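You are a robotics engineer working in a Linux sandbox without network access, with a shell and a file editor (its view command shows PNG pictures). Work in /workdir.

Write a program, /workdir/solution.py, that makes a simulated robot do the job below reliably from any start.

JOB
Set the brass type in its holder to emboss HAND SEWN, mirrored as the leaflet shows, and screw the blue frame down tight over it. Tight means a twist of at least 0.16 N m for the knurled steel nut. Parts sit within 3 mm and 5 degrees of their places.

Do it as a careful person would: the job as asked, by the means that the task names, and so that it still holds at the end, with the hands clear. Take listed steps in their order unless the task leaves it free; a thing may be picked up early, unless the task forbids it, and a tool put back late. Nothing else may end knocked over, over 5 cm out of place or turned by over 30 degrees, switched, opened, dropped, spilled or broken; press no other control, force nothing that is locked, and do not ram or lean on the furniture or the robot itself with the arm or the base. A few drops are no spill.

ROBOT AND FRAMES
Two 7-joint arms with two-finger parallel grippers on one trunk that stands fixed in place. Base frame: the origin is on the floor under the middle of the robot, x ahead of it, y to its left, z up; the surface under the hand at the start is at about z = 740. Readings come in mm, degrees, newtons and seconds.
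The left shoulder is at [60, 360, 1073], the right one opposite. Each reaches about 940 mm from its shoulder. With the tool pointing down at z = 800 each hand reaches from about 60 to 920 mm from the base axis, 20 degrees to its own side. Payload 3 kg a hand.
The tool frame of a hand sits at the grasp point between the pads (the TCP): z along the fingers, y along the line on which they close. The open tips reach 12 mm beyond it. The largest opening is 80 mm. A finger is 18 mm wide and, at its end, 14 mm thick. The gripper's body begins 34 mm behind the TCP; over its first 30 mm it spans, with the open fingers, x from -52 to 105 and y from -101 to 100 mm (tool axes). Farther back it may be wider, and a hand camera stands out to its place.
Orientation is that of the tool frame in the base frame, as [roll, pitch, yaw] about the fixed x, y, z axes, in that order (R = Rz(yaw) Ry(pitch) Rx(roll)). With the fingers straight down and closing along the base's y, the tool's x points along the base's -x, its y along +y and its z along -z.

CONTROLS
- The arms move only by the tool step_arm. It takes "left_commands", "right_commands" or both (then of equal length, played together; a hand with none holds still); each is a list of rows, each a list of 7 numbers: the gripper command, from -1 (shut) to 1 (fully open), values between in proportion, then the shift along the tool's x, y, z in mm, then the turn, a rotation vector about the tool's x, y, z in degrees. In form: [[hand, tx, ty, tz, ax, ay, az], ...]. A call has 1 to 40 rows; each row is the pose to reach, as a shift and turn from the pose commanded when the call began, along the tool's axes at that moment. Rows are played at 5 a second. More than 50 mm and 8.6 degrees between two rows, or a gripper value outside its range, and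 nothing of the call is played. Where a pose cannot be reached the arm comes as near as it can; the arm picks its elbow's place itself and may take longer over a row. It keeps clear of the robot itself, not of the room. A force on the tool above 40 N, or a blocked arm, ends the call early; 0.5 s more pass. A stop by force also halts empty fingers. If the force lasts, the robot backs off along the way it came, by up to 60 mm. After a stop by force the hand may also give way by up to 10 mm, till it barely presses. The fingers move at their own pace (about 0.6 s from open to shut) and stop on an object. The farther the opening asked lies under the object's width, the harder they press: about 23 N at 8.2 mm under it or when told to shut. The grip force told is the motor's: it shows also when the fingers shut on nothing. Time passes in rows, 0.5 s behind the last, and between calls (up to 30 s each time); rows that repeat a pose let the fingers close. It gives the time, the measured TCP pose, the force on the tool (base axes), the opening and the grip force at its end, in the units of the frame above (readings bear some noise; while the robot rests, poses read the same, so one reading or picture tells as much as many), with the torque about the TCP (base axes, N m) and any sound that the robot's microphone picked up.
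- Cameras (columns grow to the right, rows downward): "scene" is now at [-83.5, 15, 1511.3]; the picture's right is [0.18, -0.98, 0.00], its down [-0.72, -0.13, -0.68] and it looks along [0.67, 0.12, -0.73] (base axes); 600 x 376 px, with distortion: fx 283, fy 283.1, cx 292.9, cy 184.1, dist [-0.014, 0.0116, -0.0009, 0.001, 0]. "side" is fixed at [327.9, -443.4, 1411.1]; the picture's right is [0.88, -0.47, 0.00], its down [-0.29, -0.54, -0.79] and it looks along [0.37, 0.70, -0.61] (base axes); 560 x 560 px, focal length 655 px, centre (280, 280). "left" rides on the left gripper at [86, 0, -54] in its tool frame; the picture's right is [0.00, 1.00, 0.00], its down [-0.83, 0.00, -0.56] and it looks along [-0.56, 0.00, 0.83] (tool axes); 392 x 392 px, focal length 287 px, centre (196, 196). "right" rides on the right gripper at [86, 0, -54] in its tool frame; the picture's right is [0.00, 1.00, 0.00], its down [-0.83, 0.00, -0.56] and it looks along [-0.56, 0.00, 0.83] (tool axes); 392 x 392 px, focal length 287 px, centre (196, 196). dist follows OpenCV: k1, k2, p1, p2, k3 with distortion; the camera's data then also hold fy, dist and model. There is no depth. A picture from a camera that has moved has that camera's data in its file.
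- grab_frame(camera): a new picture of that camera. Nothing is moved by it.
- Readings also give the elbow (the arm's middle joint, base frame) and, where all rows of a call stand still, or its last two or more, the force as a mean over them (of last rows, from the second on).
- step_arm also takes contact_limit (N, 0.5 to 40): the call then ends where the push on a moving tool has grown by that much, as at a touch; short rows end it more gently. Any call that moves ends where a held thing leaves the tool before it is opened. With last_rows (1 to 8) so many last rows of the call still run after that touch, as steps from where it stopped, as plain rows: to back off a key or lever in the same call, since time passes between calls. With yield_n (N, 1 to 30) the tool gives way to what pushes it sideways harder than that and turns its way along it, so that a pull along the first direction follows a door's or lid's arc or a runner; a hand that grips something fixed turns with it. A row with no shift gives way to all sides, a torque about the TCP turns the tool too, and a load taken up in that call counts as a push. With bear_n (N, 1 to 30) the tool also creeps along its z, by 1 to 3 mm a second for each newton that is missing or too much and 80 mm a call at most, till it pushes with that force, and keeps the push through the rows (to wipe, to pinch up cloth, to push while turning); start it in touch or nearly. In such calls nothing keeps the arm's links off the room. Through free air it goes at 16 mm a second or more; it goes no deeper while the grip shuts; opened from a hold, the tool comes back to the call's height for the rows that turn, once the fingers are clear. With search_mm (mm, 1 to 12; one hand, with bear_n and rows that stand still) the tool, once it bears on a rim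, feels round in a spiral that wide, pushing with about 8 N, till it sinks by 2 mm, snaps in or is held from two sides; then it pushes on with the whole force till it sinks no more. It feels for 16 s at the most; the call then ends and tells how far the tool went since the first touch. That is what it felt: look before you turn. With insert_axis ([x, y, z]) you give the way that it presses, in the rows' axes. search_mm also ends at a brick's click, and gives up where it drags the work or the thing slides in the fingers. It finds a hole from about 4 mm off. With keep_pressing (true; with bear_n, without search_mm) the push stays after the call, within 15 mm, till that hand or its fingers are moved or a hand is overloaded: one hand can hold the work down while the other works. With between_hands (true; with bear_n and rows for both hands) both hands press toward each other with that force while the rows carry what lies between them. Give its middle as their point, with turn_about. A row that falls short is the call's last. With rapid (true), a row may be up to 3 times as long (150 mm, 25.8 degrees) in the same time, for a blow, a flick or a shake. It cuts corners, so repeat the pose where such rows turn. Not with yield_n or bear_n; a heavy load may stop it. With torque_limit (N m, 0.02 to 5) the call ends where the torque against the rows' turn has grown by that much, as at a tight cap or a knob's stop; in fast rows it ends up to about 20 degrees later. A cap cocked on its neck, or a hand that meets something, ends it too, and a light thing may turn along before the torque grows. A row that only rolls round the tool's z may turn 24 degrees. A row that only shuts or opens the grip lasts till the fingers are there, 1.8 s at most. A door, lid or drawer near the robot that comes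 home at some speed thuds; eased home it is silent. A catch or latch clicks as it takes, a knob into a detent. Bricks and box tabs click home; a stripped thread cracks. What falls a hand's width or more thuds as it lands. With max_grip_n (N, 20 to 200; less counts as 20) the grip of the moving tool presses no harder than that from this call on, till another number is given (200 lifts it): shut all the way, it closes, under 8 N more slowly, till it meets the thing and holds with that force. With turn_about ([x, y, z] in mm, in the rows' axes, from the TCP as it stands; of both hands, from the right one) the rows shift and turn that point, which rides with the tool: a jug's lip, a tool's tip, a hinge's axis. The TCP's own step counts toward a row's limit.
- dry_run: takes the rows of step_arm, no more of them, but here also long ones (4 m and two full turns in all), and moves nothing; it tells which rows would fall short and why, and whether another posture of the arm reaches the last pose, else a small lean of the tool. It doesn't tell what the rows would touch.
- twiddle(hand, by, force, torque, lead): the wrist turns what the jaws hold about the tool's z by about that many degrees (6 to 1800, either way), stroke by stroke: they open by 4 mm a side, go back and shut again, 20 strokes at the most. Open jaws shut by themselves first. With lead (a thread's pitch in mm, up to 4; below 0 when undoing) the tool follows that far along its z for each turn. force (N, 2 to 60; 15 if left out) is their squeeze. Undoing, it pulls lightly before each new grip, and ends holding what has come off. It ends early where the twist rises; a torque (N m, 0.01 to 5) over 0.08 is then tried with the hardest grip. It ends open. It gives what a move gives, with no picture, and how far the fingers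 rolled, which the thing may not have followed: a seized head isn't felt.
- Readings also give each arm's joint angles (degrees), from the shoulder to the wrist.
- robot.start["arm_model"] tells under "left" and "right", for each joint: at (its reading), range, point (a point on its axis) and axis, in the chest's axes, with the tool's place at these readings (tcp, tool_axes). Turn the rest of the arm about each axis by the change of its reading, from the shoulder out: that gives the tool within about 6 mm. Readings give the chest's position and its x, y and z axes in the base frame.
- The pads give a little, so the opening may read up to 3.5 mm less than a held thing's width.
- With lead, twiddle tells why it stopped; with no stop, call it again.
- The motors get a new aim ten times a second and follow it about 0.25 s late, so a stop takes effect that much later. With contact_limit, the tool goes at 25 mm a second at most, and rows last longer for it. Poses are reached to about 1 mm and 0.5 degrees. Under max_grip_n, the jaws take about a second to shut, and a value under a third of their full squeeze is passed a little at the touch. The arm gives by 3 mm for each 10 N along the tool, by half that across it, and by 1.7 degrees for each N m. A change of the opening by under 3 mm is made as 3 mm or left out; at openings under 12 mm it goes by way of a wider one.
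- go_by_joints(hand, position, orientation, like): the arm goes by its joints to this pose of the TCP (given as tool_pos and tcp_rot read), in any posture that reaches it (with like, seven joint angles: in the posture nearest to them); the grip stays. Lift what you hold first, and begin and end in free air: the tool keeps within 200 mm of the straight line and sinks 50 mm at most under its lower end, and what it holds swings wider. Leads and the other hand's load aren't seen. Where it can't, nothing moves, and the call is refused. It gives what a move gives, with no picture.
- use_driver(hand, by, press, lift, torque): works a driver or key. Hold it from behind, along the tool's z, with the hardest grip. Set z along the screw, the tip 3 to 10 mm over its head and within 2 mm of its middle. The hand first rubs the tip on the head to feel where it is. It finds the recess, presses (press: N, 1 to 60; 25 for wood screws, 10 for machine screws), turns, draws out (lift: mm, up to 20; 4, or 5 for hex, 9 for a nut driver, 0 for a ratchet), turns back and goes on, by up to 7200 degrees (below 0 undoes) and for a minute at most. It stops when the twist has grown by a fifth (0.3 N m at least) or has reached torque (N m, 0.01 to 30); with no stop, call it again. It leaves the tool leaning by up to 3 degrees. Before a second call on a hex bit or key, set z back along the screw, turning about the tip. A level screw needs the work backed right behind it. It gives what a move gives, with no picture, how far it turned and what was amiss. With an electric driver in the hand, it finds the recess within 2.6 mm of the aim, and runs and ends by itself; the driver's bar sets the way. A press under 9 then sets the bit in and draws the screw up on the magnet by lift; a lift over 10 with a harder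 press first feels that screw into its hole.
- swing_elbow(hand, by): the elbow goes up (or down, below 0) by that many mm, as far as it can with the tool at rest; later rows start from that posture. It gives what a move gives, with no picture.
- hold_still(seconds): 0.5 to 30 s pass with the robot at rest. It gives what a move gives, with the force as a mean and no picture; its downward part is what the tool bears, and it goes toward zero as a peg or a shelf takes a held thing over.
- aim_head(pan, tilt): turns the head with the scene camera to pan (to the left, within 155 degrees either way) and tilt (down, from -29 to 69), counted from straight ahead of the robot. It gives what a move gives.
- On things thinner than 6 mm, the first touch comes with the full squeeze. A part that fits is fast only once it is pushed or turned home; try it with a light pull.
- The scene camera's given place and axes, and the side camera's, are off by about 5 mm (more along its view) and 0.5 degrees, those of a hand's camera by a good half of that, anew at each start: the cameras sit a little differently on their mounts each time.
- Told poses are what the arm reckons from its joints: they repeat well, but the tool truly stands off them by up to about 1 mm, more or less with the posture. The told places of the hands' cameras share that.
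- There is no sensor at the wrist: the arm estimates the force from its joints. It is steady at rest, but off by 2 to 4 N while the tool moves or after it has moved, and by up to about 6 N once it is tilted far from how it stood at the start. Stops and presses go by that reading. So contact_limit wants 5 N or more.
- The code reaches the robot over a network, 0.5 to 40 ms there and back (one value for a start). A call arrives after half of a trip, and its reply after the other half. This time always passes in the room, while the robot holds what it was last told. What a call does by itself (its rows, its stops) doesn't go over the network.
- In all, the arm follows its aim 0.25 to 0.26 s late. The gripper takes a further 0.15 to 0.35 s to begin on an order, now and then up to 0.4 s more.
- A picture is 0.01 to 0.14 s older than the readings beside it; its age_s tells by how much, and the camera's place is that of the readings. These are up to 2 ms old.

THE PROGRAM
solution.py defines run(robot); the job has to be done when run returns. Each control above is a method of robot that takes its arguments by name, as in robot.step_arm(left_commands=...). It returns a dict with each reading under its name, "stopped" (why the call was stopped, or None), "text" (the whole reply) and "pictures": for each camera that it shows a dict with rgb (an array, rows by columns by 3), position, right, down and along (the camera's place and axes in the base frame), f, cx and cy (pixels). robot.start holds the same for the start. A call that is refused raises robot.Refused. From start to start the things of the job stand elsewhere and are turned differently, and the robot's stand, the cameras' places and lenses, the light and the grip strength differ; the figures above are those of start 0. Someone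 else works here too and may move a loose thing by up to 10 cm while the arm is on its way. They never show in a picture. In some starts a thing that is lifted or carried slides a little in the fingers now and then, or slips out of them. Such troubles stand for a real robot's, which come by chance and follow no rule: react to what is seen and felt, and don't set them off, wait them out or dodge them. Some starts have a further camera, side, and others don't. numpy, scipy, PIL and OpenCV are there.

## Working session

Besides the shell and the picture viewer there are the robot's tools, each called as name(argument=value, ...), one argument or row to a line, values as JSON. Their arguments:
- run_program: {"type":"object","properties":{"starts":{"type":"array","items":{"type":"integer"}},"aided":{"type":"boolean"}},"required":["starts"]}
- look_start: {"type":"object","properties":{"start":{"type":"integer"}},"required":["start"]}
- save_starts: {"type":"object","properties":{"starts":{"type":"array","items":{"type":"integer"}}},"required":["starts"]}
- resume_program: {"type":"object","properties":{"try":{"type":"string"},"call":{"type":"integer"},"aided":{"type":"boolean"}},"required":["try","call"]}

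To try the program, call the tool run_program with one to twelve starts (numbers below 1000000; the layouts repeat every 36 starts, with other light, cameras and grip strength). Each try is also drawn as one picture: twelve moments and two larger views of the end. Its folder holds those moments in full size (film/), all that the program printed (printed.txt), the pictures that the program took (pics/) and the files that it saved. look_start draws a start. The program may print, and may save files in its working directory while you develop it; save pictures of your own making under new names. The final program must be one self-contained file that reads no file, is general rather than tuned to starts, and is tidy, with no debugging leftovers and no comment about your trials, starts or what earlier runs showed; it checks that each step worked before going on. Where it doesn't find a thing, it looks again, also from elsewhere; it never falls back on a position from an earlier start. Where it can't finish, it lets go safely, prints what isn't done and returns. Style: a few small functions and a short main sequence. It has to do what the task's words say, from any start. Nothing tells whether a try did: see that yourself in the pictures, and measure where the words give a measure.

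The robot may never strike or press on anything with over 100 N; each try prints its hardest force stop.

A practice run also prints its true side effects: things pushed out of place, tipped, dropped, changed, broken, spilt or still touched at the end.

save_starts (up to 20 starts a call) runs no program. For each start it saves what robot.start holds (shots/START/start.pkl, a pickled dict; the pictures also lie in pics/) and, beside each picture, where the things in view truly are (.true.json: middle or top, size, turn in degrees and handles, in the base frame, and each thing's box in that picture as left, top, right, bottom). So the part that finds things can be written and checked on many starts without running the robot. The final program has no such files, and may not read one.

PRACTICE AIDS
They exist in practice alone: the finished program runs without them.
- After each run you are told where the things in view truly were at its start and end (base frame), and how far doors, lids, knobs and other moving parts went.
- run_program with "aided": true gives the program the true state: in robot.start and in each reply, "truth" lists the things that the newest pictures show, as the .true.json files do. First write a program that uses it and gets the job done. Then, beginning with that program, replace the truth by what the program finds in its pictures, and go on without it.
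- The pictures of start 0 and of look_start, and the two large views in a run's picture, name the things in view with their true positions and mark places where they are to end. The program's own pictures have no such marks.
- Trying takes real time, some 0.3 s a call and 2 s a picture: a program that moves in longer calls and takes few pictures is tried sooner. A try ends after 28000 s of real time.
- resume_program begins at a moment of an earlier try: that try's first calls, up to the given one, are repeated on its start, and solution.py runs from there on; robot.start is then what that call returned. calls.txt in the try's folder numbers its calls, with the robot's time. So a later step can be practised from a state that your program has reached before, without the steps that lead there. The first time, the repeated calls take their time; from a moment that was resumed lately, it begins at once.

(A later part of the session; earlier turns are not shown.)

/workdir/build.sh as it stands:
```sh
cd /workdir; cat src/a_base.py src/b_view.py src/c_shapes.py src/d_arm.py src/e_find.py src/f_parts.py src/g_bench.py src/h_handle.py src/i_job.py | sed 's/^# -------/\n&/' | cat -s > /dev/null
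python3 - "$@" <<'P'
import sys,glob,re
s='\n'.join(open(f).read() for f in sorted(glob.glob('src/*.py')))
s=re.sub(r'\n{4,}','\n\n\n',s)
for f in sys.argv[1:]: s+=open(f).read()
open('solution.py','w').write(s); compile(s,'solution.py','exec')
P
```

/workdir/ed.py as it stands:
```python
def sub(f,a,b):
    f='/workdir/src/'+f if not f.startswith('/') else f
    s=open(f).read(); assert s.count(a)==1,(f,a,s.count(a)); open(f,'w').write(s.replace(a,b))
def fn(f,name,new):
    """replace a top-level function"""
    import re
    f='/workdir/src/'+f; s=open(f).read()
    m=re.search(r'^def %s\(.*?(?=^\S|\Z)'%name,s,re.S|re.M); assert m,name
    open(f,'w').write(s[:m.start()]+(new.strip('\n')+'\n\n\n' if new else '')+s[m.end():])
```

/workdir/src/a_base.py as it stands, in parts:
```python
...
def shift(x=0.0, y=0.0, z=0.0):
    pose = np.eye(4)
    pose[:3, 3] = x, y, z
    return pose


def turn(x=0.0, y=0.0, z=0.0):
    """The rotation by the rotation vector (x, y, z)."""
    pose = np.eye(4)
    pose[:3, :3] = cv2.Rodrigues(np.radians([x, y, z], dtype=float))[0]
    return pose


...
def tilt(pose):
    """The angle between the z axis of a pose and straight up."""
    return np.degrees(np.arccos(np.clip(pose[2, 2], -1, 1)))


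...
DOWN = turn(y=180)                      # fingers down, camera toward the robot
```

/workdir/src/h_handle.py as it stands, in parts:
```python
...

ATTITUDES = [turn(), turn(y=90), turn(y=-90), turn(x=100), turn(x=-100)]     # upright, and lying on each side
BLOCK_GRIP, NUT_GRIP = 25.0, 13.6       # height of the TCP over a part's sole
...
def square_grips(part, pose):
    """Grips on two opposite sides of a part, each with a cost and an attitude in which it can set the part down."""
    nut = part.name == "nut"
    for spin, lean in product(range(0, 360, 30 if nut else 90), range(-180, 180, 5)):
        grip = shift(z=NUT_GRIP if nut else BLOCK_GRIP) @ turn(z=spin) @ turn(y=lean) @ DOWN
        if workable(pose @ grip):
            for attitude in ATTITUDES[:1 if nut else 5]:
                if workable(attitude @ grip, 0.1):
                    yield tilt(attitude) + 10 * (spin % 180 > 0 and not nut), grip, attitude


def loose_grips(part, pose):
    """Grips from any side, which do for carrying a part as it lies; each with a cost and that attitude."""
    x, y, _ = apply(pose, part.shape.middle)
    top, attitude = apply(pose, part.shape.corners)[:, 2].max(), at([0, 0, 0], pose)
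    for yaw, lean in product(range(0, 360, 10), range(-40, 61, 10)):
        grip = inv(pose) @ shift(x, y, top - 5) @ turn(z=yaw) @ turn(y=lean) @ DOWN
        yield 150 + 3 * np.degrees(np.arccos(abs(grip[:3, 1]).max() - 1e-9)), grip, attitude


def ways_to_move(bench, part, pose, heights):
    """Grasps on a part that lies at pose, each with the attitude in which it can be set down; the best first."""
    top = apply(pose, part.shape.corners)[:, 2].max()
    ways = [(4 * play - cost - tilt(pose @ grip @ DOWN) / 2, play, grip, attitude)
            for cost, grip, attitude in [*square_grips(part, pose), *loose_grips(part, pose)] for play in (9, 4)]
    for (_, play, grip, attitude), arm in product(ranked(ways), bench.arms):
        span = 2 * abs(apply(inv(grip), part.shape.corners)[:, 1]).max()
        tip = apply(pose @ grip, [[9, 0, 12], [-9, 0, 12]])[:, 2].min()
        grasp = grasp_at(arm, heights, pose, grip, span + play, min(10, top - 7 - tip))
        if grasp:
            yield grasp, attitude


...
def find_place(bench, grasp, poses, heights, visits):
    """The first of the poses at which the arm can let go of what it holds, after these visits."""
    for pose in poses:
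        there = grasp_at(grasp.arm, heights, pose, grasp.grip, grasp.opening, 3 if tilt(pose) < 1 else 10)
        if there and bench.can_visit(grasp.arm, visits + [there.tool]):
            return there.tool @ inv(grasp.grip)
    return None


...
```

```bash
cd /workdir && python3 - <<'P'
from ed import *
sub('h_handle.py',"ATTITUDES = [turn(), turn(y=90), turn(y=-90), turn(x=100), turn(x=-100)]     # upright, and lying on each side",
"# How a block may be set down: upright, on an edge of its foot from which it rights itself, or on one of its sides.\nATTITUDES = [turn(), turn(x=20), turn(x=-20), turn(y=90), turn(y=-90), turn(x=100), turn(x=-100)]")
sub('h_handle.py',"ATTITUDES[:1 if nut else 5]","ATTITUDES[:1] if nut else ATTITUDES")
sub('h_handle.py',"turn(z=yaw) @ turn(y=lean) @ DOWN\n        yield 150","turn(z=yaw) @ shift(x=lean / 8) @ turn(y=lean) @ DOWN\n        yield 150")
sub('h_handle.py',"min(10, top - 7 - tip)","top - 7 - tip")
sub('h_handle.py',"3 if tilt(pose) < 1 else 10","3 if tilt(pose) < 30 else 10")
P
export OMP_NUM_THREADS=1 OPENBLAS_NUM_THREADS=1; python3 t8.py | cut -c1-125
```

```text
92 unread [824.2 431.  753.1] 101 left tilt 14 skew 0 open 25 z29 -> [441.2 -33.1 755.6] t100  n2 0.2s
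77 nut [759.4 -20.8 745.7] 0 right tilt 10 skew 30 open 31 z15 -> [402.5  67.5 740.3] t0  n6 0.1s
76 W [877.1 202.9 752.6] 90 left tilt 30 skew 4 open 38 z31 -> [438.4  45.9 752.8] t90  n3 0.2s
76 nut [845.5 -78.6 745.7] 0 right tilt 35 skew 30 open 31 z17 -> [425.   40.  740.3] t0  n11 0.1s
76 W [839.7 -88.1 752.6] 90 right tilt 40 skew 0 open 36 z17 -> [438.4  45.9 752.8] t90  n7 0.2s
76 blank [866.3 307.7 756.7] 20 left tilt 32 skew 0 open 36 z37 -> [425.  40. 740.] t0  n3 0.0s
76 W [863.3  84.  754.4] 0 left tilt 50 skew 2 open 37 z32 -> [425.  40. 740.] t0  n31 0.1s
76 W [865.3 267.8 758.1] 20 left tilt 25 skew 0 open 34 z28 -> [420.   39.5 744.6] t20  n11 0.0s
76 nut [859.2  51.7 745.7] 0 FAIL n27
76 W [850.6  21.3 752.9] 100 FAIL n116
76 blank [863.8 263.1 756.7] 20 left tilt 36 skew 0 open 36 z37 -> [425.  40. 740.] t0  n4 0.0s
76 D [850.1 109.3 758.1] 20 left tilt 36 skew 0 open 36 z28 -> [425.  40. 740.] t0  n8 0.0s
76 blank [861.9  70.8 756.7] 20 left tilt 50 skew 26 open 34 z27 -> [420.5  39.5 744.6] t20  n10 0.1s
76 D [866.4  47.8 758.1] 20 FAIL n46
76 D [857.1 217.6 748.9] 90 left tilt 20 skew 0 open 36 z16 -> [438.4  45.9 749.1] t90  n5 0.2s
76 blank [870.1 256.  756.7] 20 left tilt 30 skew 0 open 21 z28 -> [425.  40. 740.] t0  n4 0.0s
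76 blank [873.9 299.1 756.7] 20 left tilt 30 skew 0 open 21 z28 -> [425.  40. 740.] t0  n4 0.0s
92 W [850.6 198.1 754.4] 0 left tilt 50 skew 0 open 34 z31 -> [427.5 -37.5 740. ] t0  n2 0.0s
92 W [868.2  39.9 758.1] 20 FAIL n28
92 blank [865.5  46.2 746.1] 90 FAIL n10
92 nut [834.4 264.9 745.7] 0 left tilt 10 skew 0 open 31 z15 -> [427.5 -37.5 740.3] t0  n3 0.1s
92 D [832.8 249.3 749. ] 90 left tilt 50 skew 0 open 36 z23 -> [427.5 -37.5 742.6] t0  n2 0.0s
92 W [858.6 108.  758.1] 20 left tilt 40 skew 0 open 34 z28 -> [427.5 -37.5 740. ] t0  n5 0.0s
92 blank [873.8  45.  746.1] 90 FAIL n3
92 nut [858.9  91.8 745.7] 0 left tilt 50 skew 0 open 31 z18 -> [427.5 -37.5 740. ] t0  n12 0.1s
92 W [869.6  48.3 752.6] 90 FAIL n38
92 blank [875.6  45.7 756.7] 20 FAIL n38
92 blank [854.7 119.9 756.7] 20 left tilt 36 skew 0 open 36 z28 -> [427.5 -37.5 740. ] t0  n8 0.0s
77 blank [783.2  99.9 752.9] 0 left tilt 5 skew 0 open 36 z25 -> [402.5  67.5 740. ] t0  n2 0.0s
77 nut [787.9 137.5 745.7] 0 left tilt 20 skew 30 open 31 z17 -> [402.5  67.5 740. ] t0  n2 0.1s
77 blank [786.9 196.6 756.7] 20 left tilt 21 skew 0 open 36 z32 -> [402.5  67.5 740. ] t0  n2 0.0s
77 nut [783.7 124.5 745.7] 0 left tilt 10 skew 30 open 31 z15 -> [402.5  67.5 740.3] t0  n2 0.1s
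77 blank [771.2  72.5 752.9] 100 left tilt 10 skew 11 open 39 z23 -> [414.2  72.8 755.4] t100  n4 0.2s
77 nut [ 783.3 -110.6  745.7] 0 right tilt 10 skew 30 open 31 z15 -> [402.5  67.5 740.3] t0  n2 0.1s
77 nut [792.   90.7 745.7] 0 left tilt 20 skew 30 open 31 z18 -> [402.5  67.5 740. ] t0  n2 0.1s
77 nut [776.4 130.9 745.7] 0 left tilt 5 skew 30 open 31 z14 -> [402.5  67.5 740.3] t0  n2 0.0s
77 W [ 792.2 -129.1  754.4] 0 right tilt 40 skew 13 open 40 z36 -> [402.5  67.5 740. ] t0  n2 0.1s
77 D [769.5  36.3 758.1] 20 left tilt 15 skew 0 open 26 z28 -> [402.5  67.5 740. ] t0  n6 0.0s
77 nut [772.4 132.7 745.7] 0 left tilt 0 skew 30 open 31 z15 -> [402.5  67.5 740. ] t0  n2 0.0s
77 D [769.1  99.9 754.4] 0 left tilt 0 skew 0 open 26 z33 -> [402.5  67.5 740. ] t0  n2 0.0s
```

```bash
cd /workdir && bash build.sh hooks.py && nproc && free -g | head -2 && du -sh runs && df -h /workdir | tail -1
```

```text
2
               total        used        free      shared  buff/cache   available
Mem:               3           0           3           0           0           3
860M	runs
/dev/vda        252G  2.4G   79G   3% /
```

run_program(
  starts=[108,112,113,128,114,117,125,129,130,134,138,141],
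  aided=true,
)

```text
start 108: the program ran to its end; ended at 813 s after 557 calls; force stops 0; side effects: none; picture: runs/020_start108/film.png
truly, at the start (base frame, mm): type holder middle [766.0, 247.0, 758.0], turned -92.0 degrees; diamond type block middle [763.0, 452.0, 764.0], turned -122.0 degrees; letter n type block middle [832.0, 452.0, 756.0], turned -133.0 degrees; letter w type block middle [539.0, 481.0, 756.0], turned -140.0 degrees; letter e type block middle [497.0, 26.0, 756.0], turned 153.0 degrees; letter s type block middle [737.0, 690.0, 756.0], turned 121.0 degrees; blank space block middle [726.0, 576.0, 761.0], turned 12.0 degrees; letter d type block middle [696.0, -132.0, 756.0], turned 131.0 degrees; letter n type block middle [516.0, 305.0, 756.0], turned -90.0 degrees; letter a type block middle [621.0, -79.0, 756.0], turned 137.0 degrees; letter h type block middle [561.0, 563.0, 756.0], turned 79.0 degrees; diamond type block middle [556.0, 261.0, 756.0], turned -153.0 degrees; blue clamp frame middle [619.0, 236.0, 756.0], turned -88.0 degrees; knurled steel nut middle [785.0, -80.0, 751.0], turned -150.0 degrees; knurled steel nut middle [486.0, 171.0, 745.0], turned -50.0 degrees; letter b type block middle [645.0, 505.0, 764.0], turned -90.0 degrees
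truly, at the end (base frame, mm): type holder middle [766.0, 246.0, 758.0], turned -92.0 degrees; diamond type block middle [715.0, 163.0, 768.0], turned 88.0 degrees; letter n type block middle [718.0, 215.0, 768.0], turned 88.0 degrees; letter w type block middle [720.0, 297.0, 768.0], turned -92.0 degrees; letter e type block middle [719.0, 277.0, 768.0], turned -92.0 degrees; letter s type block middle [719.0, 261.0, 768.0], turned -92.0 degrees; blank space block middle [719.0, 247.0, 765.0], turned 88.0 degrees; letter d type block middle [718.0, 232.0, 768.0], turned -92.0 degrees; letter n type block middle [721.0, 318.0, 768.0], turned 88.0 degrees; letter a type block middle [717.0, 198.0, 768.0], turned -92.0 degrees; letter h type block middle [716.0, 179.0, 768.0], turned -92.0 degrees; diamond type block middle [721.0, 333.0, 768.0], turned 88.0 degrees; blue clamp frame middle [719.0, 249.0, 765.0], turned -92.0 degrees; knurled steel nut middle [785.0, -80.0, 751.0], turned -150.0 degrees; knurled steel nut middle [723.0, 376.0, 773.0], turned 46.0 degrees; bare handle rod middle [665.0, -470.0, 860.0], turned -90.0 degrees
Trying again: the D slipped out of the fingers
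Trying again: the D is no longer where it was
Trying again: the D slipped out of the fingers
Trying again: the D does not go down
Stopped, as no nut was found. Not done: the second nut
t 813.1 calls 557 pics 134 cpu 35

start 112: the program ran to its end; ended at 210 s after 179 calls; force stops 0; side effects: none; picture: runs/020_start112/film.png
truly, at the start (base frame, mm): type holder middle [763.0, 152.0, 758.0], turned -84.0 degrees; diamond type block middle [552.0, 283.0, 756.0], turned 101.0 degrees; letter n type block middle [561.0, 534.0, 756.0], turned -179.0 degrees; letter w type block middle [478.0, 359.0, 756.0], turned 118.0 degrees; letter e type block middle [510.0, -40.0, 756.0], turned -24.0 degrees; letter s type block middle [644.0, 511.0, 748.0], turned -164.0 degrees; blank space block middle [685.0, 361.0, 761.0], turned -20.0 degrees; letter d type block middle [823.0, -29.0, 749.0], turned -178.0 degrees; letter n type block middle [546.0, 396.0, 756.0], turned -78.0 degrees; letter a type block middle [513.0, 175.0, 756.0], turned 64.0 degrees; letter h type block middle [792.0, 429.0, 764.0], turned 167.0 degrees; diamond type block middle [504.0, 125.0, 756.0], turned 34.0 degrees; blue clamp frame middle [618.0, 145.0, 756.0], turned -86.0 degrees; knurled steel nut middle [501.0, -147.0, 745.0], turned -29.0 degrees; knurled steel nut middle [520.0, -220.0, 745.0], turned -95.0 degrees; letter m type block middle [645.0, -105.0, 764.0], turned -90.0 degrees
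truly, at the end (base frame, mm): type holder middle [763.0, 152.0, 758.0], turned -84.0 degrees; diamond type block middle [552.0, 283.0, 756.0], turned 101.0 degrees; letter n type block middle [561.0, 534.0, 756.0], turned -179.0 degrees; letter w type block middle [478.0, 359.0, 756.0], turned 118.0 degrees; letter e type block middle [510.0, -40.0, 756.0], turned -24.0 degrees; letter s type block middle [644.0, 511.0, 748.0], turned -164.0 degrees; blank space block middle [685.0, 361.0, 761.0], turned -20.0 degrees; letter d type block middle [823.0, -29.0, 749.0], turned -178.0 degrees; letter n type block middle [546.0, 396.0, 756.0], turned -78.0 degrees; letter a type block middle [513.0, 175.0, 756.0], turned 64.0 degrees; letter h type block middle [792.0, 429.0, 764.0], turned 167.0 degrees; diamond type block middle [504.0, 125.0, 756.0], turned 34.0 degrees; blue clamp frame middle [618.0, 145.0, 756.0], turned -86.0 degrees; knurled steel nut middle [501.0, -147.0, 745.0], turned -29.0 degrees; knurled steel nut middle [520.0, -220.0, 745.0], turned -95.0 degrees; bare handle rod middle [665.0, -570.0, 860.0], turned -90.0 degrees
Trying again: the diamond is no longer where it was
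Trying again: the diamond is no longer where it was
Trying again: the diamond is no longer where it was
Trying again: the diamond is no longer where it was
Trying again: the diamond is no longer where it was
Trying again: the diamond is no longer where it was
Stopped, as it went wrong time and again. Not done: block 1 (diamond), block 2 (N), block 3 (W), block 4 (E), block 5 (S), block 6 (blank), block 7 (D), block 8 (N), block 9 (A), block 10 (H), block 11 (diamond), the frame, the first nut, the second nut
t 209.9 calls 179 pics 65 cpu 26

start 113: the program ran to its end; ended at 436 s after 341 calls; force stops 0; side effects: none; picture: runs/020_start113/film.png
truly, at the start (base frame, mm): type holder middle [652.0, 100.0, 758.0], turned -90.0 degrees; diamond type block middle [653.0, 506.0, 756.0], turned -105.0 degrees; letter n type block middle [757.0, 276.0, 756.0], turned -132.0 degrees; letter w type block middle [422.0, 314.0, 756.0], turned -169.0 degrees; letter e type block middle [350.0, -141.0, 756.0], turned -100.0 degrees; letter s type block middle [673.0, 392.0, 764.0], turned -177.0 degrees; blank space block middle [805.0, 335.0, 753.0], turned -113.0 degrees; letter d type block middle [647.0, -224.0, 764.0], turned 93.0 degrees; letter n type block middle [484.0, 406.0, 748.0], turned 144.0 degrees; letter a type block middle [742.0, -164.0, 756.0], turned -165.0 degrees; letter h type block middle [444.0, -32.0, 756.0], turned 111.0 degrees; diamond type block middle [481.0, -116.0, 747.0], turned -44.0 degrees; blue clamp frame middle [515.0, 100.0, 756.0], turned -90.0 degrees; knurled steel nut middle [646.0, -154.0, 753.0], turned -161.0 degrees; knurled steel nut middle [758.0, -22.0, 745.0], turned -33.0 degrees;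 letter m type block middle [537.0, -164.0, 764.0], turned -90.0 degrees
truly, at the end (base frame, mm): type holder middle [652.0, 100.0, 758.0], turned -90.0 degrees; diamond type block middle [605.0, 183.0, 768.0], turned 90.0 degrees; letter n type block middle [605.0, 168.0, 768.0], turned 90.0 degrees; letter w type block middle [386.0, 403.0, 756.0], turned -166.0 degrees; letter e type block middle [350.0, -141.0, 756.0], turned -100.0 degrees; letter s type block middle [673.0, 392.0, 764.0], turned -177.0 degrees; blank space block middle [805.0, 335.0, 753.0], turned -113.0 degrees; letter d type block middle [647.0, -224.0, 764.0], turned 93.0 degrees; letter n type block middle [484.0, 406.0, 748.0], turned 144.0 degrees; letter a type block middle [742.0, -164.0, 756.0], turned -165.0 degrees; letter h type block middle [444.0, -32.0, 756.0], turned 111.0 degrees; diamond type block middle [481.0, -116.0, 747.0], turned -44.0 degrees; blue clamp frame middle [515.0, 100.0, 756.0], turned -90.0 degrees; knurled steel nut middle [646.0, -154.0, 753.0], turned -161.0 degrees; knurled steel nut middle [758.0, -22.0, 745.0], turned -33.0 degrees; bare handle rod middle [565.0, -620.0, 860.0], turned -90.0 degrees
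Trying again: the diamond is no longer where it was
Trying again: the diamond is no longer where it was
Trying again: the diamond is no longer where it was
Trying again: the diamond is no longer where it was
Trying again: the diamond is no longer where it was
Trying again: the W is no longer where it was
Trying again: the unread is no longer where it was
Trying again: the W is no longer where it was
Trying again: the W is no longer where it was
Trying again: the W is no longer where it was
Trying again: the W is no longer where it was
Stopped, as it went wrong time and again. Not done: block 3 (W), block 4 (E), block 5 (S), block 6 (blank), block 7 (D), block 8 (N), block 9 (A), block 10 (H), block 11 (diamond), the frame, the first nut, the second nut
t 435.7 calls 341 pics 111 cpu 42

start 128: the program ran to its end; ended at 917 s after 577 calls; force stops 0; side effects: none; picture: runs/020_start128/film.png
truly, at the start (base frame, mm): type holder middle [742.0, 156.0, 758.0], turned -91.0 degrees; diamond type block middle [574.0, 413.0, 756.0], turned 62.0 degrees; letter n type block middle [512.0, 285.0, 756.0], turned -163.0 degrees; letter w type block middle [745.0, 394.0, 764.0], turned -45.0 degrees; letter e type block middle [505.0, -138.0, 756.0], turned 0.0 degrees; letter s type block middle [824.0, 430.0, 752.0], turned 97.0 degrees; blank space block middle [688.0, 535.0, 753.0], turned 53.0 degrees; letter d type block middle [630.0, -243.0, 756.0], turned 123.0 degrees; letter n type block middle [785.0, 537.0, 756.0], turned -50.0 degrees; letter a type block middle [851.0, -7.0, 756.0], turned -79.0 degrees; letter h type block middle [638.0, 289.0, 756.0], turned -172.0 degrees; diamond type block middle [435.0, 78.0, 756.0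], turned -139.0 degrees; blue clamp frame middle [570.0, 179.0, 756.0], turned -90.0 degrees; knurled steel nut middle [696.0, -220.0, 745.0], turned 154.0 degrees; knurled steel nut middle [541.0, -67.0, 745.0], turned 48.0 degrees; letter m type block middle [645.0, -105.0, 764.0], turned -90.0 degrees
truly, at the end (base frame, mm): type holder middle [743.0, 155.0, 758.0], turned -91.0 degrees; diamond type block middle [694.0, 71.0, 768.0], turned -91.0 degrees; letter n type block middle [696.0, 226.0, 768.0], turned 89.0 degrees; letter w type block middle [696.0, 205.0, 768.0], turned -91.0 degrees; letter e type block middle [696.0, 185.0, 768.0], turned -91.0 degrees; letter s type block middle [695.0, 169.0, 768.0], turned -91.0 degrees; blank space block middle [695.0, 155.0, 765.0], turned -91.0 degrees; letter d type block middle [695.0, 141.0, 768.0], turned -91.0 degrees; letter n type block middle [695.0, 124.0, 768.0], turned -91.0 degrees; letter a type block middle [694.0, 106.0, 768.0], turned -90.0 degrees; letter h type block middle [694.0, 86.0, 768.0], turned -91.0 degrees; diamond type block middle [696.0, 241.0, 768.0], turned 89.0 degrees; blue clamp frame middle [695.0, 157.0, 765.0], turned -91.0 degrees; knurled steel nut middle [694.0, 28.0, 773.0], turned 172.0 degrees; knurled steel nut middle [696.0, 284.0, 773.0], turned 171.0 degrees; bare handle rod middle [665.0, -570.0, 860.0], turned -90.0 degrees
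Trying again: the nut is no longer where it was
t 916.7 calls 577 pics 107 cpu 30

start 114: the program ran to its end; ended at 321 s after 235 calls; force stops 1, the hardest at 75 N; side effects: none; picture: runs/020_start114/film.png
truly, at the start (base frame, mm): type holder middle [667.0, 260.0, 758.0], turned -93.0 degrees; diamond type block middle [454.0, 642.0, 756.0], turned -63.0 degrees; letter n type block middle [586.0, 577.0, 764.0], turned 35.0 degrees; letter w type block middle [817.0, 453.0, 756.0], turned -111.0 degrees; letter e type block middle [471.0, 59.0, 756.0], turned 20.0 degrees; letter s type block middle [381.0, 435.0, 756.0], turned -61.0 degrees; blank space block middle [406.0, 387.0, 753.0], turned 35.0 degrees; letter d type block middle [676.0, 108.0, 752.0], turned -26.0 degrees; letter n type block middle [738.0, 480.0, 756.0], turned -86.0 degrees; letter a type block middle [454.0, -127.0, 756.0], turned -19.0 degrees; letter h type block middle [403.0, 258.0, 756.0], turned 161.0 degrees; diamond type block middle [453.0, -59.0, 756.0], turned 156.0 degrees; blue clamp frame middle [517.0, 255.0, 756.0], turned -85.0 degrees; knurled steel nut middle [733.0, -52.0, 745.0], turned -40.0 degrees; knurled steel nut middle [742.0, 50.0, 745.0], turned -107.0 degrees; letter t type block middle [605.0, -5.0, 764.0], turned -90.0 degrees
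truly, at the end (base frame, mm): type holder middle [667.0, 260.0, 758.0], turned -93.0 degrees; diamond type block middle [454.0, 642.0, 756.0], turned -63.0 degrees; letter n type block middle [586.0, 577.0, 764.0], turned 35.0 degrees; letter w type block middle [817.0, 453.0, 756.0], turned -111.0 degrees; letter e type block middle [471.0, 59.0, 756.0], turned 20.0 degrees; letter s type block middle [381.0, 435.0, 756.0], turned -61.0 degrees; blank space block middle [406.0, 387.0, 753.0], turned 35.0 degrees; letter d type block middle [405.0, 140.0, 756.0], turned -32.0 degrees; letter n type block middle [623.0, 331.0, 768.0], turned 87.0 degrees; letter a type block middle [454.0, -127.0, 756.0], turned -19.0 degrees; letter h type block middle [403.0, 258.0, 756.0], turned 161.0 degrees; diamond type block middle [624.0, 347.0, 768.0], turned -93.0 degrees; blue clamp frame middle [517.0, 255.0, 756.0], turned -85.0 degrees; knurled steel nut middle [733.0, -52.0, 745.0], turned -40.0 degrees; knurled steel nut middle [742.0, 50.0, 745.0], turned -107.0 degrees; bare handle rod middle [565.0, -470.0, 860.0], turned -90.0 degrees
Trying again: the right arm did not get where it should: stopped in row 8 (right hand): the force on the tool passed its limit at 75 N (the readings are from after the stop); the commanded pose is now the measured one
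Stopped, as no W was found. Not done: block 3 (W), block 4 (E), block 5 (S), block 6 (blank), block 7 (D), block 8 (N), block 9 (A), block 10 (H), block 11 (diamond), the frame, the first nut, the second nut
t 321.0 calls 235 pics 82 cpu 29

start 117: the program ran to its end; ended at 419 s after 302 calls; force stops 0; side effects: none; picture: runs/020_start117/film.png
truly, at the start (base frame, mm): type holder middle [715.0, 261.0, 758.0], turned -89.0 degrees; diamond type block middle [410.0, 458.0, 756.0], turned 153.0 degrees; letter n type block middle [593.0, 546.0, 759.0], turned 113.0 degrees; letter w type block middle [427.0, 328.0, 756.0], turned -134.0 degrees; letter e type block middle [518.0, 6.0, 756.0], turned -162.0 degrees; letter s type block middle [475.0, 596.0, 756.0], turned -123.0 degrees; blank space block middle [480.0, 337.0, 753.0], turned 73.0 degrees; letter d type block middle [656.0, -130.0, 756.0], turned -51.0 degrees; letter n type block middle [500.0, 71.0, 756.0], turned -122.0 degrees; letter a type block middle [554.0, -103.0, 756.0], turned 122.0 degrees; letter h type block middle [604.0, 125.0, 756.0], turned 85.0 degrees; diamond type block middle [748.0, -32.0, 764.0], turned 51.0 degrees; blue clamp frame middle [575.0, 303.0, 756.0], turned -92.0 degrees; knurled steel nut middle [784.0, 63.0, 745.0], turned 16.0 degrees; knurled steel nut middle [760.0, -114.0, 745.0], turned 71.0 degrees; letter m type block middle [597.0, 0.0, 764.0], turned -87.0 degrees
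truly, at the end (base frame, mm): type holder middle [716.0, 261.0, 758.0], turned -89.0 degrees; diamond type block middle [409.0, 5.0, 756.0], turned -119.0 degrees; letter n type block middle [593.0, 546.0, 759.0], turned 113.0 degrees; letter w type block middle [427.0, 328.0, 756.0], turned -134.0 degrees; letter e type block middle [518.0, 6.0, 756.0], turned -162.0 degrees; letter s type block middle [475.0, 596.0, 756.0], turned -123.0 degrees; blank space block middle [480.0, 337.0, 753.0], turned 73.0 degrees; letter d type block middle [656.0, -130.0, 756.0], turned -51.0 degrees; letter n type block middle [500.0, 71.0, 756.0], turned -122.0 degrees; letter a type block middle [554.0, -103.0, 756.0], turned 122.0 degrees; letter h type block middle [604.0, 125.0, 756.0], turned 85.0 degrees; diamond type block middle [748.0, -32.0, 764.0], turned 51.0 degrees; blue clamp frame middle [575.0, 303.0, 756.0], turned -92.0 degrees; knurled steel nut middle [784.0, 63.0, 745.0], turned 16.0 degrees; knurled steel nut middle [760.0, -114.0, 745.0], turned 71.0 degrees; bare handle rod middle [615.0, -470.0, 860.0], turned -90.0 degrees
Trying again: the diamond does not go down
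Trying again: the diamond does not go down
Trying again: the diamond does not go down
Trying again: the diamond slipped out of the fingers
Trying again: the diamond does not go down
Trying again: the diamond does not go down
Stopped, as it went wrong time and again. Not done: block 1 (diamond), block 2 (N), block 3 (W), block 4 (E), block 5 (S), block 6 (blank), block 7 (D), block 8 (N), block 9 (A), block 10 (H), block 11 (diamond), the frame, the first nut, the second nut
t 418.5 calls 302 pics 68 cpu 31

start 125: the program ran to its end; ended at 401 s after 281 calls; force stops 0; side effects: none; picture: runs/020_start125/film.png
truly, at the start (base frame, mm): type holder middle [774.0, 152.0, 758.0], turned -91.0 degrees; diamond type block middle [475.0, 505.0, 756.0], turned -140.0 degrees; letter n type block middle [824.0, 335.0, 756.0], turned 175.0 degrees; letter w type block middle [913.0, 429.0, 756.0], turned 106.0 degrees; letter e type block middle [889.0, -110.0, 756.0], turned 47.0 degrees; letter s type block middle [523.0, 491.0, 756.0], turned 125.0 degrees; blank space block middle [425.0, 303.0, 753.0], turned -63.0 degrees; letter d type block middle [601.0, -223.0, 756.0], turned -7.0 degrees; letter n type block middle [698.0, 392.0, 764.0], turned 83.0 degrees; letter a type block middle [505.0, -66.0, 756.0], turned -32.0 degrees; letter h type block middle [515.0, 361.0, 756.0], turned 13.0 degrees; diamond type block middle [837.0, -64.0, 756.0], turned 16.0 degrees; blue clamp frame middle [592.0, 161.0, 756.0], turned -86.0 degrees; knurled steel nut middle [508.0, 220.0, 745.0], turned 110.0 degrees; knurled steel nut middle [770.0, -182.0, 750.0], turned -45.0 degrees; letter m type block middle [619.0, -95.0, 764.0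], turned -93.0 degrees
truly, at the end (base frame, mm): type holder middle [774.0, 152.0, 758.0], turned -91.0 degrees; diamond type block middle [447.0, 31.0, 747.0], turned 82.0 degrees; letter n type block middle [840.0, 243.0, 756.0], turned 180.0 degrees; letter w type block middle [913.0, 429.0, 756.0], turned 106.0 degrees; letter e type block middle [889.0, -110.0, 756.0], turned 47.0 degrees; letter s type block middle [523.0, 491.0, 756.0], turned 125.0 degrees; blank space block middle [425.0, 303.0, 753.0], turned -63.0 degrees; letter d type block middle [601.0, -223.0, 756.0], turned -7.0 degrees; letter n type block middle [698.0, 392.0, 764.0], turned 83.0 degrees; letter a type block middle [505.0, -66.0, 756.0], turned -32.0 degrees; letter h type block middle [515.0, 361.0, 756.0], turned 13.0 degrees; diamond type block middle [837.0, -64.0, 756.0], turned 16.0 degrees; blue clamp frame middle [592.0, 161.0, 756.0], turned -86.0 degrees; knurled steel nut middle [508.0, 220.0, 745.0], turned 110.0 degrees; knurled steel nut middle [770.0, -182.0, 750.0], turned -45.0 degrees; bare handle rod middle [665.0, -570.0, 860.0], turned -90.0 degrees
Trying again: the diamond does not go down
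Trying again: the diamond does not go down
Trying again: the diamond does not go down
Trying again: the diamond does not go down
Trying again: the diamond does not go down
Trying again: the diamond slipped out of the fingers
Stopped, as it went wrong time and again. Not done: block 1 (diamond), block 2 (N), block 3 (W), block 4 (E), block 5 (S), block 6 (blank), block 7 (D), block 8 (N), block 9 (A), block 10 (H), block 11 (diamond), the frame, the first nut, the second nut
t 401.4 calls 281 pics 60 cpu 26

start 129: the program ran to its end; ended at 1020 s after 670 calls; force stops 1, the hardest at 40 N; side effects: none; picture: runs/020_start129/film.png
truly, at the start (base frame, mm): type holder middle [675.0, 208.0, 758.0], turned -83.0 degrees; diamond type block middle [694.0, 522.0, 764.0], turned 2.0 degrees; letter n type block middle [663.0, 581.0, 756.0], turned -176.0 degrees; letter w type block middle [425.0, 455.0, 756.0], turned 5.0 degrees; letter e type block middle [451.0, 94.0, 756.0], turned -1.0 degrees; letter s type block middle [741.0, 412.0, 756.0], turned 75.0 degrees; blank space block middle [405.0, 361.0, 753.0], turned 113.0 degrees; letter d type block middle [488.0, -146.0, 749.0], turned -50.0 degrees; letter n type block middle [396.0, 247.0, 756.0], turned -76.0 degrees; letter a type block middle [841.0, -46.0, 756.0], turned 137.0 degrees; letter h type block middle [374.0, 452.0, 756.0], turned 49.0 degrees; diamond type block middle [640.0, -75.0, 764.0], turned -178.0 degrees; blue clamp frame middle [523.0, 218.0, 756.0], turned -100.0 degrees; knurled steel nut middle [770.0, -134.0, 745.0], turned -4.0 degrees; knurled steel nut middle [402.0, 17.0, 745.0], turned 12.0 degrees; letter b type block middle [545.0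, 455.0, 764.0], turned -90.0 degrees
truly, at the end (base frame, mm): type holder middle [684.0, 210.0, 758.0], turned -78.0 degrees; diamond type block middle [655.0, 118.0, 768.0], turned -79.0 degrees; letter n type block middle [644.0, 169.0, 768.0], turned 102.0 degrees; letter w type block middle [627.0, 249.0, 768.0], turned -78.0 degrees; letter e type block middle [631.0, 229.0, 768.0], turned -78.0 degrees; letter s type block middle [635.0, 213.0, 768.0], turned -78.0 degrees; blank space block middle [637.0, 200.0, 765.0], turned 102.0 degrees; letter d type block middle [641.0, 185.0, 768.0], turned -78.0 degrees; letter n type block middle [623.0, 269.0, 768.0], turned -78.0 degrees; letter a type block middle [648.0, 151.0, 768.0], turned -78.0 degrees; letter h type block middle [651.0, 134.0, 768.0], turned -78.0 degrees; diamond type block middle [620.0, 284.0, 768.0], turned 102.0 degrees; blue clamp frame middle [637.0, 201.0, 765.0], turned -78.0 degrees; knurled steel nut middle [664.0, 75.0, 773.0], turned -40.0 degrees; knurled steel nut middle [611.0, 326.0, 773.0], turned 128.0 degrees; bare handle rod middle [565.0, -520.0, 860.0], turned -90.0 degrees
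Trying again: the N does not go down
Trying again: the nut does not sit in its place
Trying again: the nut slipped out of the fingers
Trying again: the nut slipped out of the fingers
Trying again: the nut slipped out of the fingers
Trying again: the nut slipped out of the fingers
Trying again: the nut slipped out of the fingers
Stopped, as it went wrong time and again. Not done: the second nut
t 1019.6 calls 670 pics 128 cpu 33

start 130: the program ran to its end; ended at 224 s after 184 calls; force stops 0; side effects: none; picture: runs/020_start130/film.png
truly, at the start (base frame, mm): type holder middle [637.0, 103.0, 758.0], turned -89.0 degrees; diamond type block middle [395.0, 296.0, 756.0], turned -125.0 degrees; letter n type block middle [616.0, 526.0, 756.0], turned 43.0 degrees; letter w type block middle [641.0, 453.0, 759.0], turned -170.0 degrees; letter e type block middle [716.0, -169.0, 760.0], turned 113.0 degrees; letter s type block middle [394.0, 121.0, 756.0], turned 170.0 degrees; blank space block middle [767.0, 368.0, 753.0], turned 12.0 degrees; letter d type block middle [400.0, 27.0, 756.0], turned 93.0 degrees; letter n type block middle [521.0, 411.0, 764.0], turned -60.0 degrees; letter a type block middle [446.0, 143.0, 756.0], turned -71.0 degrees; letter h type block middle [407.0, 398.0, 756.0], turned -61.0 degrees; diamond type block middle [466.0, -103.0, 756.0], turned 38.0 degrees; blue clamp frame middle [515.0, 100.0, 756.0], turned -90.0 degrees; knurled steel nut middle [759.0, -165.0, 745.0], turned -55.0 degrees; knurled steel nut middle [649.0, -228.0, 753.0], turned -143.0 degrees; frame rest middle [515.0, 100.0, 747.0], turned -90.0 degrees
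truly, at the end (base frame, mm): type holder middle [637.0, 103.0, 758.0], turned -89.0 degrees; diamond type block middle [395.0, 296.0, 756.0], turned -125.0 degrees; letter n type block middle [616.0, 526.0, 756.0], turned 43.0 degrees; letter w type block middle [641.0, 453.0, 759.0], turned -170.0 degrees; letter e type block middle [716.0, -169.0, 760.0], turned 113.0 degrees; letter s type block middle [394.0, 121.0, 756.0], turned 170.0 degrees; blank space block middle [767.0, 368.0, 753.0], turned 12.0 degrees; letter d type block middle [400.0, 27.0, 756.0], turned 93.0 degrees; letter n type block middle [521.0, 411.0, 764.0], turned -60.0 degrees; letter a type block middle [446.0, 143.0, 756.0], turned -71.0 degrees; letter h type block middle [407.0, 398.0, 756.0], turned -61.0 degrees; diamond type block middle [466.0, -103.0, 756.0], turned 38.0 degrees; blue clamp frame middle [515.0, 100.0, 756.0], turned -90.0 degrees; knurled steel nut middle [759.0, -165.0, 745.0], turned -55.0 degrees; knurled steel nut middle [649.0, -228.0, 753.0], turned -143.0 degrees; bare handle rod middle [565.0, -620.0, 860.0], turned -90.0 degrees
Trying again: the diamond is no longer where it was
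Trying again: the diamond is no longer where it was
Trying again: the diamond is no longer where it was
Trying again: the diamond is no longer where it was
Trying again: the diamond is no longer where it was
Trying again: the diamond is no longer where it was
Stopped, as it went wrong time and again. Not done: block 1 (diamond), block 2 (N), block 3 (W), block 4 (E), block 5 (S), block 6 (blank), block 7 (D), block 8 (N), block 9 (A), block 10 (H), block 11 (diamond), the frame, the first nut, the second nut
t 223.9 calls 184 pics 67 cpu 26

start 134: the program ran to its end; ended at 280 s after 213 calls; force stops 0; side effects: none; picture: runs/020_start134/film.png
truly, at the start (base frame, mm): type holder middle [637.0, 95.0, 758.0], turned -92.0 degrees; diamond type block middle [570.0, 284.0, 764.0], turned 111.0 degrees; letter n type block middle [787.0, 264.0, 756.0], turned -17.0 degrees; letter w type block middle [836.0, 311.0, 756.0], turned 87.0 degrees; letter e type block middle [762.0, -123.0, 756.0], turned 34.0 degrees; letter s type block middle [399.0, 163.0, 756.0], turned -179.0 degrees; blank space block middle [727.0, 351.0, 753.0], turned 113.0 degrees; letter d type block middle [657.0, -85.0, 764.0], turned 143.0 degrees; letter n type block middle [579.0, 458.0, 756.0], turned -149.0 degrees; letter a type block middle [639.0, -260.0, 749.0], turned 110.0 degrees; letter h type block middle [599.0, 336.0, 764.0], turned -88.0 degrees; diamond type block middle [396.0, -102.0, 756.0], turned -13.0 degrees; blue clamp frame middle [504.0, 90.0, 756.0], turned -93.0 degrees; knurled steel nut middle [737.0, -207.0, 745.0], turned -47.0 degrees; knurled steel nut middle [548.0, -105.0, 753.0], turned -113.0 degrees; letter m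 type block middle [545.0, -155.0, 764.0], turned -90.0 degrees
truly, at the end (base frame, mm): type holder middle [637.0, 95.0, 758.0], turned -92.0 degrees; diamond type block middle [593.0, 182.0, 768.0], turned 88.0 degrees; letter n type block middle [787.0, 264.0, 756.0], turned -17.0 degrees; letter w type block middle [836.0, 311.0, 756.0], turned 87.0 degrees; letter e type block middle [762.0, -123.0, 756.0], turned 34.0 degrees; letter s type block middle [399.0, 163.0, 756.0], turned -179.0 degrees; blank space block middle [727.0, 351.0, 753.0], turned 113.0 degrees; letter d type block middle [657.0, -85.0, 764.0], turned 143.0 degrees; letter n type block middle [592.0, 167.0, 768.0], turned 88.0 degrees; letter a type block middle [395.0, 54.0, 756.0], turned -122.0 degrees; letter h type block middle [599.0, 336.0, 764.0], turned -88.0 degrees; diamond type block middle [396.0, -102.0, 756.0], turned -13.0 degrees; blue clamp frame middle [504.0, 90.0, 756.0], turned -93.0 degrees; knurled steel nut middle [737.0, -207.0, 745.0], turned -47.0 degrees; knurled steel nut middle [548.0, -105.0, 753.0], turned -113.0 degrees; bare handle rod middle [565.0, -620.0, 860.0], turned -90.0 degrees
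Trying again: a place is out of reach for the cameras
Trying again: the right arm did not get where it should: None
Trying again: the right arm did not get where it should: None
Trying again: the right arm did not get where it should: None
Trying again: the right arm did not get where it should: None
Trying again: the right arm did not get where it should: None
Stopped, as it went wrong time and again. Not done: block 3 (W), block 4 (E), block 5 (S), block 6 (blank), block 7 (D), block 8 (N), block 9 (A), block 10 (H), block 11 (diamond), the frame, the first nut, the second nut
t 280.5 calls 213 pics 72 cpu 27

start 138: the program ran to its end; ended at 924 s after 574 calls; force stops 0; side effects: none; picture: runs/020_start138/film.png
truly, at the start (base frame, mm): type holder middle [637.0, 102.0, 758.0], turned -92.0 degrees; diamond type block middle [644.0, 298.0, 764.0], turned -162.0 degrees; letter n type block middle [451.0, 280.0, 756.0], turned -104.0 degrees; letter w type block middle [572.0, 497.0, 756.0], turned 110.0 degrees; letter e type block middle [534.0, -111.0, 764.0], turned -99.0 degrees; letter s type block middle [750.0, 163.0, 756.0], turned -99.0 degrees; blank space block middle [502.0, 310.0, 757.0], turned 115.0 degrees; letter d type block middle [550.0, -289.0, 756.0], turned -41.0 degrees; letter n type block middle [379.0, 356.0, 756.0], turned 79.0 degrees; letter a type block middle [586.0, -113.0, 764.0], turned 120.0 degrees; letter h type block middle [730.0, 486.0, 756.0], turned 59.0 degrees; diamond type block middle [761.0, -271.0, 756.0], turned 114.0 degrees; blue clamp frame middle [510.0, 83.0, 756.0], turned -94.0 degrees; knurled steel nut middle [408.0, 166.0, 745.0], turned 88.0 degrees; knurled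 steel nut middle [698.0, -222.0, 745.0], turned 75.0 degrees; letter b type block middle [545.0, 355.0, 764.0], turned -90.0 degrees
truly, at the end (base frame, mm): type holder middle [637.0, 102.0, 758.0], turned -92.0 degrees; diamond type block middle [593.0, 189.0, 768.0], turned 88.0 degrees; letter n type block middle [592.0, 174.0, 768.0], turned 88.0 degrees; letter w type block middle [591.0, 153.0, 768.0], turned -92.0 degrees; letter e type block middle [590.0, 133.0, 768.0], turned -92.0 degrees; letter s type block middle [590.0, 117.0, 768.0], turned -92.0 degrees; blank space block middle [589.0, 103.0, 765.0], turned 88.0 degrees; letter d type block middle [589.0, 88.0, 768.0], turned -92.0 degrees; letter n type block middle [588.0, 71.0, 768.0], turned -92.0 degrees; letter a type block middle [588.0, 53.0, 768.0], turned -92.0 degrees; letter h type block middle [587.0, 35.0, 768.0], turned -92.0 degrees; diamond type block middle [586.0, 19.0, 768.0], turned 87.0 degrees; blue clamp frame middle [590.0, 104.0, 765.0], turned -92.0 degrees; knurled steel nut middle [594.0, 232.0, 773.0], turned -175.0 degrees; knurled steel nut middle [585.0, -25.0, 773.0], turned 36.0 degrees; bare handle rod middle [565.0, -620.0, 860.0], turned -90.0 degrees
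t 924.2 calls 574 pics 104 cpu 30

start 141: the program ran to its end; ended at 1169 s after 789 calls; force stops 3, the hardest at 43 N; side effects: none; picture: runs/020_start141/film.png
truly, at the start (base frame, mm): type holder middle [413.0, 183.0, 758.0], turned 85.0 degrees; diamond type block middle [796.0, 280.0, 756.0], turned 158.0 degrees; letter n type block middle [636.0, 309.0, 756.0], turned -21.0 degrees; letter w type block middle [803.0, 532.0, 756.0], turned -77.0 degrees; letter e type block middle [755.0, 179.0, 756.0], turned 134.0 degrees; letter s type block middle [713.0, 630.0, 756.0], turned 49.0 degrees; blank space block middle [684.0, 304.0, 753.0], turned -9.0 degrees; letter d type block middle [628.0, 187.0, 756.0], turned -27.0 degrees; letter n type block middle [478.0, 473.0, 756.0], turned -140.0 degrees; letter a type block middle [457.0, 7.0, 756.0], turned -86.0 degrees; letter h type block middle [733.0, 267.0, 756.0], turned 15.0 degrees; diamond type block middle [561.0, 49.0, 756.0], turned 101.0 degrees; blue clamp frame middle [556.0, 221.0, 756.0], turned -94.0 degrees; knurled steel nut middle [642.0, -31.0, 753.0], turned 12.0 degrees; knurled steel nut middle [806.0, 141.0, 745.0], turned 35.0 degrees; letter b type block middle [595.0, 505.0, 764.0], turned -90.0 degrees
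truly, at the end (base frame, mm): type holder middle [406.0, 190.0, 758.0], turned 87.0 degrees; diamond type block middle [457.0, 272.0, 768.0], turned 87.0 degrees; letter n type block middle [450.0, 118.0, 768.0], turned -93.0 degrees; letter w type block middle [451.0, 139.0, 768.0], turned 87.0 degrees; letter e type block middle [452.0, 159.0, 768.0], turned 87.0 degrees; letter s type block middle [453.0, 175.0, 768.0], turned 87.0 degrees; blank space block middle [454.0, 189.0, 765.0], turned 87.0 degrees; letter d type block middle [454.0, 203.0, 768.0], turned 87.0 degrees; letter n type block middle [455.0, 220.0, 768.0], turned -93.0 degrees; letter a type block middle [456.0, 238.0, 768.0], turned 87.0 degrees; letter h type block middle [457.0, 256.0, 768.0], turned 87.0 degrees; diamond type block middle [449.0, 103.0, 768.0], turned 87.0 degrees; blue clamp frame middle [453.0, 189.0, 765.0], turned -93.0 degrees; knurled steel nut middle [447.0, 60.0, 773.0], turned 67.0 degrees; knurled steel nut middle [460.0, 316.0, 773.0], turned 63.0 degrees; bare handle rod middle [615.0, -470.0, 860.0], turned -90.0 degrees
Trying again: the diamond does not go down
Trying again: the nut does not sit in its place
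Trying again: the nut slipped out of the fingers
Trying again: the nut slipped out of the fingers
Trying again: the nut slipped out of the fingers
Trying again: the nut slipped out of the fingers
Trying again: the nut slipped out of the fingers
Stopped, as it went wrong time and again. Not done: the second nut
t 1169.3 calls 789 pics 186 cpu 38
```

```bash
cd /workdir
for s in 112 113 130; do echo == $s; grep -m2 -B6 "PRINT" runs/020_start$s/log.txt | sed 's/ j \[.*\]//' | cut -c1-200; done
```

```text
== 112
 111.8 #96    find_nut -> nut<[ 516.7 -220.1    0.3] y-118.6 t0.0>
 114.8 #97   . r 12  [ 399.3 -539.9 1038.8] F [-0.2  0.6  0.6] Tz -0.05 w 80.0 0.1  
 114.8 #98   take  diamond<[509.9 130.4  -0.2] y32.5 t0.0> G(left <[509.9 130.4  24.8] y-147.5 t180.0> o31)
 118.3 #99    . l 15  [510.5 131.1 815.1] F [-0.5 -0.3  0.7] Tz -0.14 w 30.8 0.1  
 118.3 #100    pic 39
 118.3 #100      fit <[506.2 130.6  -0.2] y29.7 t0.0> met 0.22 moved [-3.1  2.2  0. ] [-0.   0.  -2.8] [('diamond ', [504.0, 125.0, 756.0], 34.0, 0)]
 118.3 #100  PRINT Trying again: the diamond is no longer where it was
--
 130.2 #112    find_block [497.5 132.5 740. ] ( )
 130.2 #112    find_block -> diamond<[509.9 130.5  -0.2] y33.2 t0.0>
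 130.2 #113   take  diamond<[509.9 130.5  -0.2] y33.2 t0.0> G(left <[509.9 130.5  24.8] y-146.8 t180.0> o31)
 134.4 #114    . l 12  [509.8 130.1 814.8] F [-0.7 -0.5  0.7] Tz -0.32 w 30.8 0.0  
 134.4 #115    pic 44
 134.4 #115      fit <[505.8 130.8  -0.2] y28.9 t0.0> met 0.20 moved [-3.3  2.5  0. ] [ 0.   0.  -4.3] [('diamond ', [504.0, 125.0, 756.0], 34.0, 0)]
 134.4 #115  PRINT Trying again: the diamond is no longer where it was
== 113
 129.6 #111    find_block -> D<[ 646.2 -222.4   -0.3] y92.3 t0.0>
 134.0 #112   . r 13  [ 399.6 -539.6 1038.9] F [ 0.5  0.4 -2.6] Tz 0.12 w 80.1 0.0  
 134.0 #113   take  diamond<[646.5 502.7  -0.3] y74.8 t0.0> G(left <[646.5 502.7  24.7] y-105.2 t180.0> o31)
 137.3 #114    . l 14  [647.3 503.3 815.4] F [-1.1 -0.3  1.3] Tz 0.18 w 30.8 0.0  
 137.3 #115    pic 45
 137.3 #115      fit <[649.3 500.6  -0.3] y75.7 t0.0> met 0.36 moved [-1.2 -3.3 -0. ] [ 0. -0.  1.] [('diamond ', [653.0, 506.0, 756.0], -105.0, 0)]
 137.3 #115  PRINT Trying again: the diamond is no longer where it was
--
 149.5 #127    find_block [642.5 502.5 740. ] ( )
 149.5 #127    find_block -> diamond<[646.4 502.7  -0.3] y-105.3 t0.0>
 149.5 #128   take  diamond<[646.4 502.7  -0.3] y-105.3 t0.0> G(left <[646.4 502.7  24.7] y74.7 t180.0> o31)
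 155.8 #129    . l 20  [646.1 503.  815.2] F [-0.6 -1.  -1.5] Tz -0.02 w 31.5 0.1  
 155.8 #130    pic 50
 155.8 #130      fit <[647.6 500.9  -0.3] y-105.7 t0.0> met 0.31 moved [ 1.5  1.6 -0. ] [-0.  -0.  -0.4] [('diamond ', [653.0, 506.0, 756.0], -105.0, 0)]
 155.8 #130  PRINT Trying again: the diamond is no longer where it was
== 130
 119.5 #101    find_nut -> nut<[ 645.7 -231.8    8.3] y-0.0 t0.0>
 122.8 #102   . r 13  [ 398.5 -538.7 1039.6] F [-0.3 -0.2  1.2] Tz -0.04 w 80.0 0.0  
 122.8 #103   take  diamond<[ 460.8 -100.7   -0.2] y37.3 t0.0> G(left <[ 460.8 -100.7   24.8] y-142.7 t180.0> o31)
 127.2 #104    . l 19  [ 459.3 -100.   812.5] F [ 1.7  0.1 -1.4] Tz 0.07 w 31.0 0.1  
 127.2 #105    pic 41
 127.2 #105      fit <[ 459.3 -104.3   -0.2] y38.0 t0.0> met 0.35 moved [-3.4 -1.9 -0. ] [-0.  -0.   0.7] [('diamond ', [466.0, -103.0, 756.0], 38.0, 0)]
 127.2 #105  PRINT Trying again: the diamond is no longer where it was
--
 140.2 #117    find_block [455. -95. 740.] ( )
 140.2 #117    find_block -> diamond<[ 460.9 -100.9   -0.2] y37.7 t0.0>
 140.2 #118   take  diamond<[ 460.9 -100.9   -0.2] y37.7 t0.0> G(left <[ 460.9 -100.9   24.8] y-142.3 t180.0> o31)
 144.9 #119    . l 15  [ 460.7 -101.4  815.3] F [-0.3  0.9 -1.8] Tz 0.03 w 31.0 0.0  
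 144.9 #120    pic 46
 144.9 #120      fit <[ 459.3 -104.5   -0.2] y37.5 t0.0> met 0.36 moved [-3.5 -1.9 -0. ] [-0.  -0.  -0.2] [('diamond ', [466.0, -103.0, 756.0], 38.0, 0)]
 144.9 #120  PRINT Trying again: the diamond is no longer where it was
```

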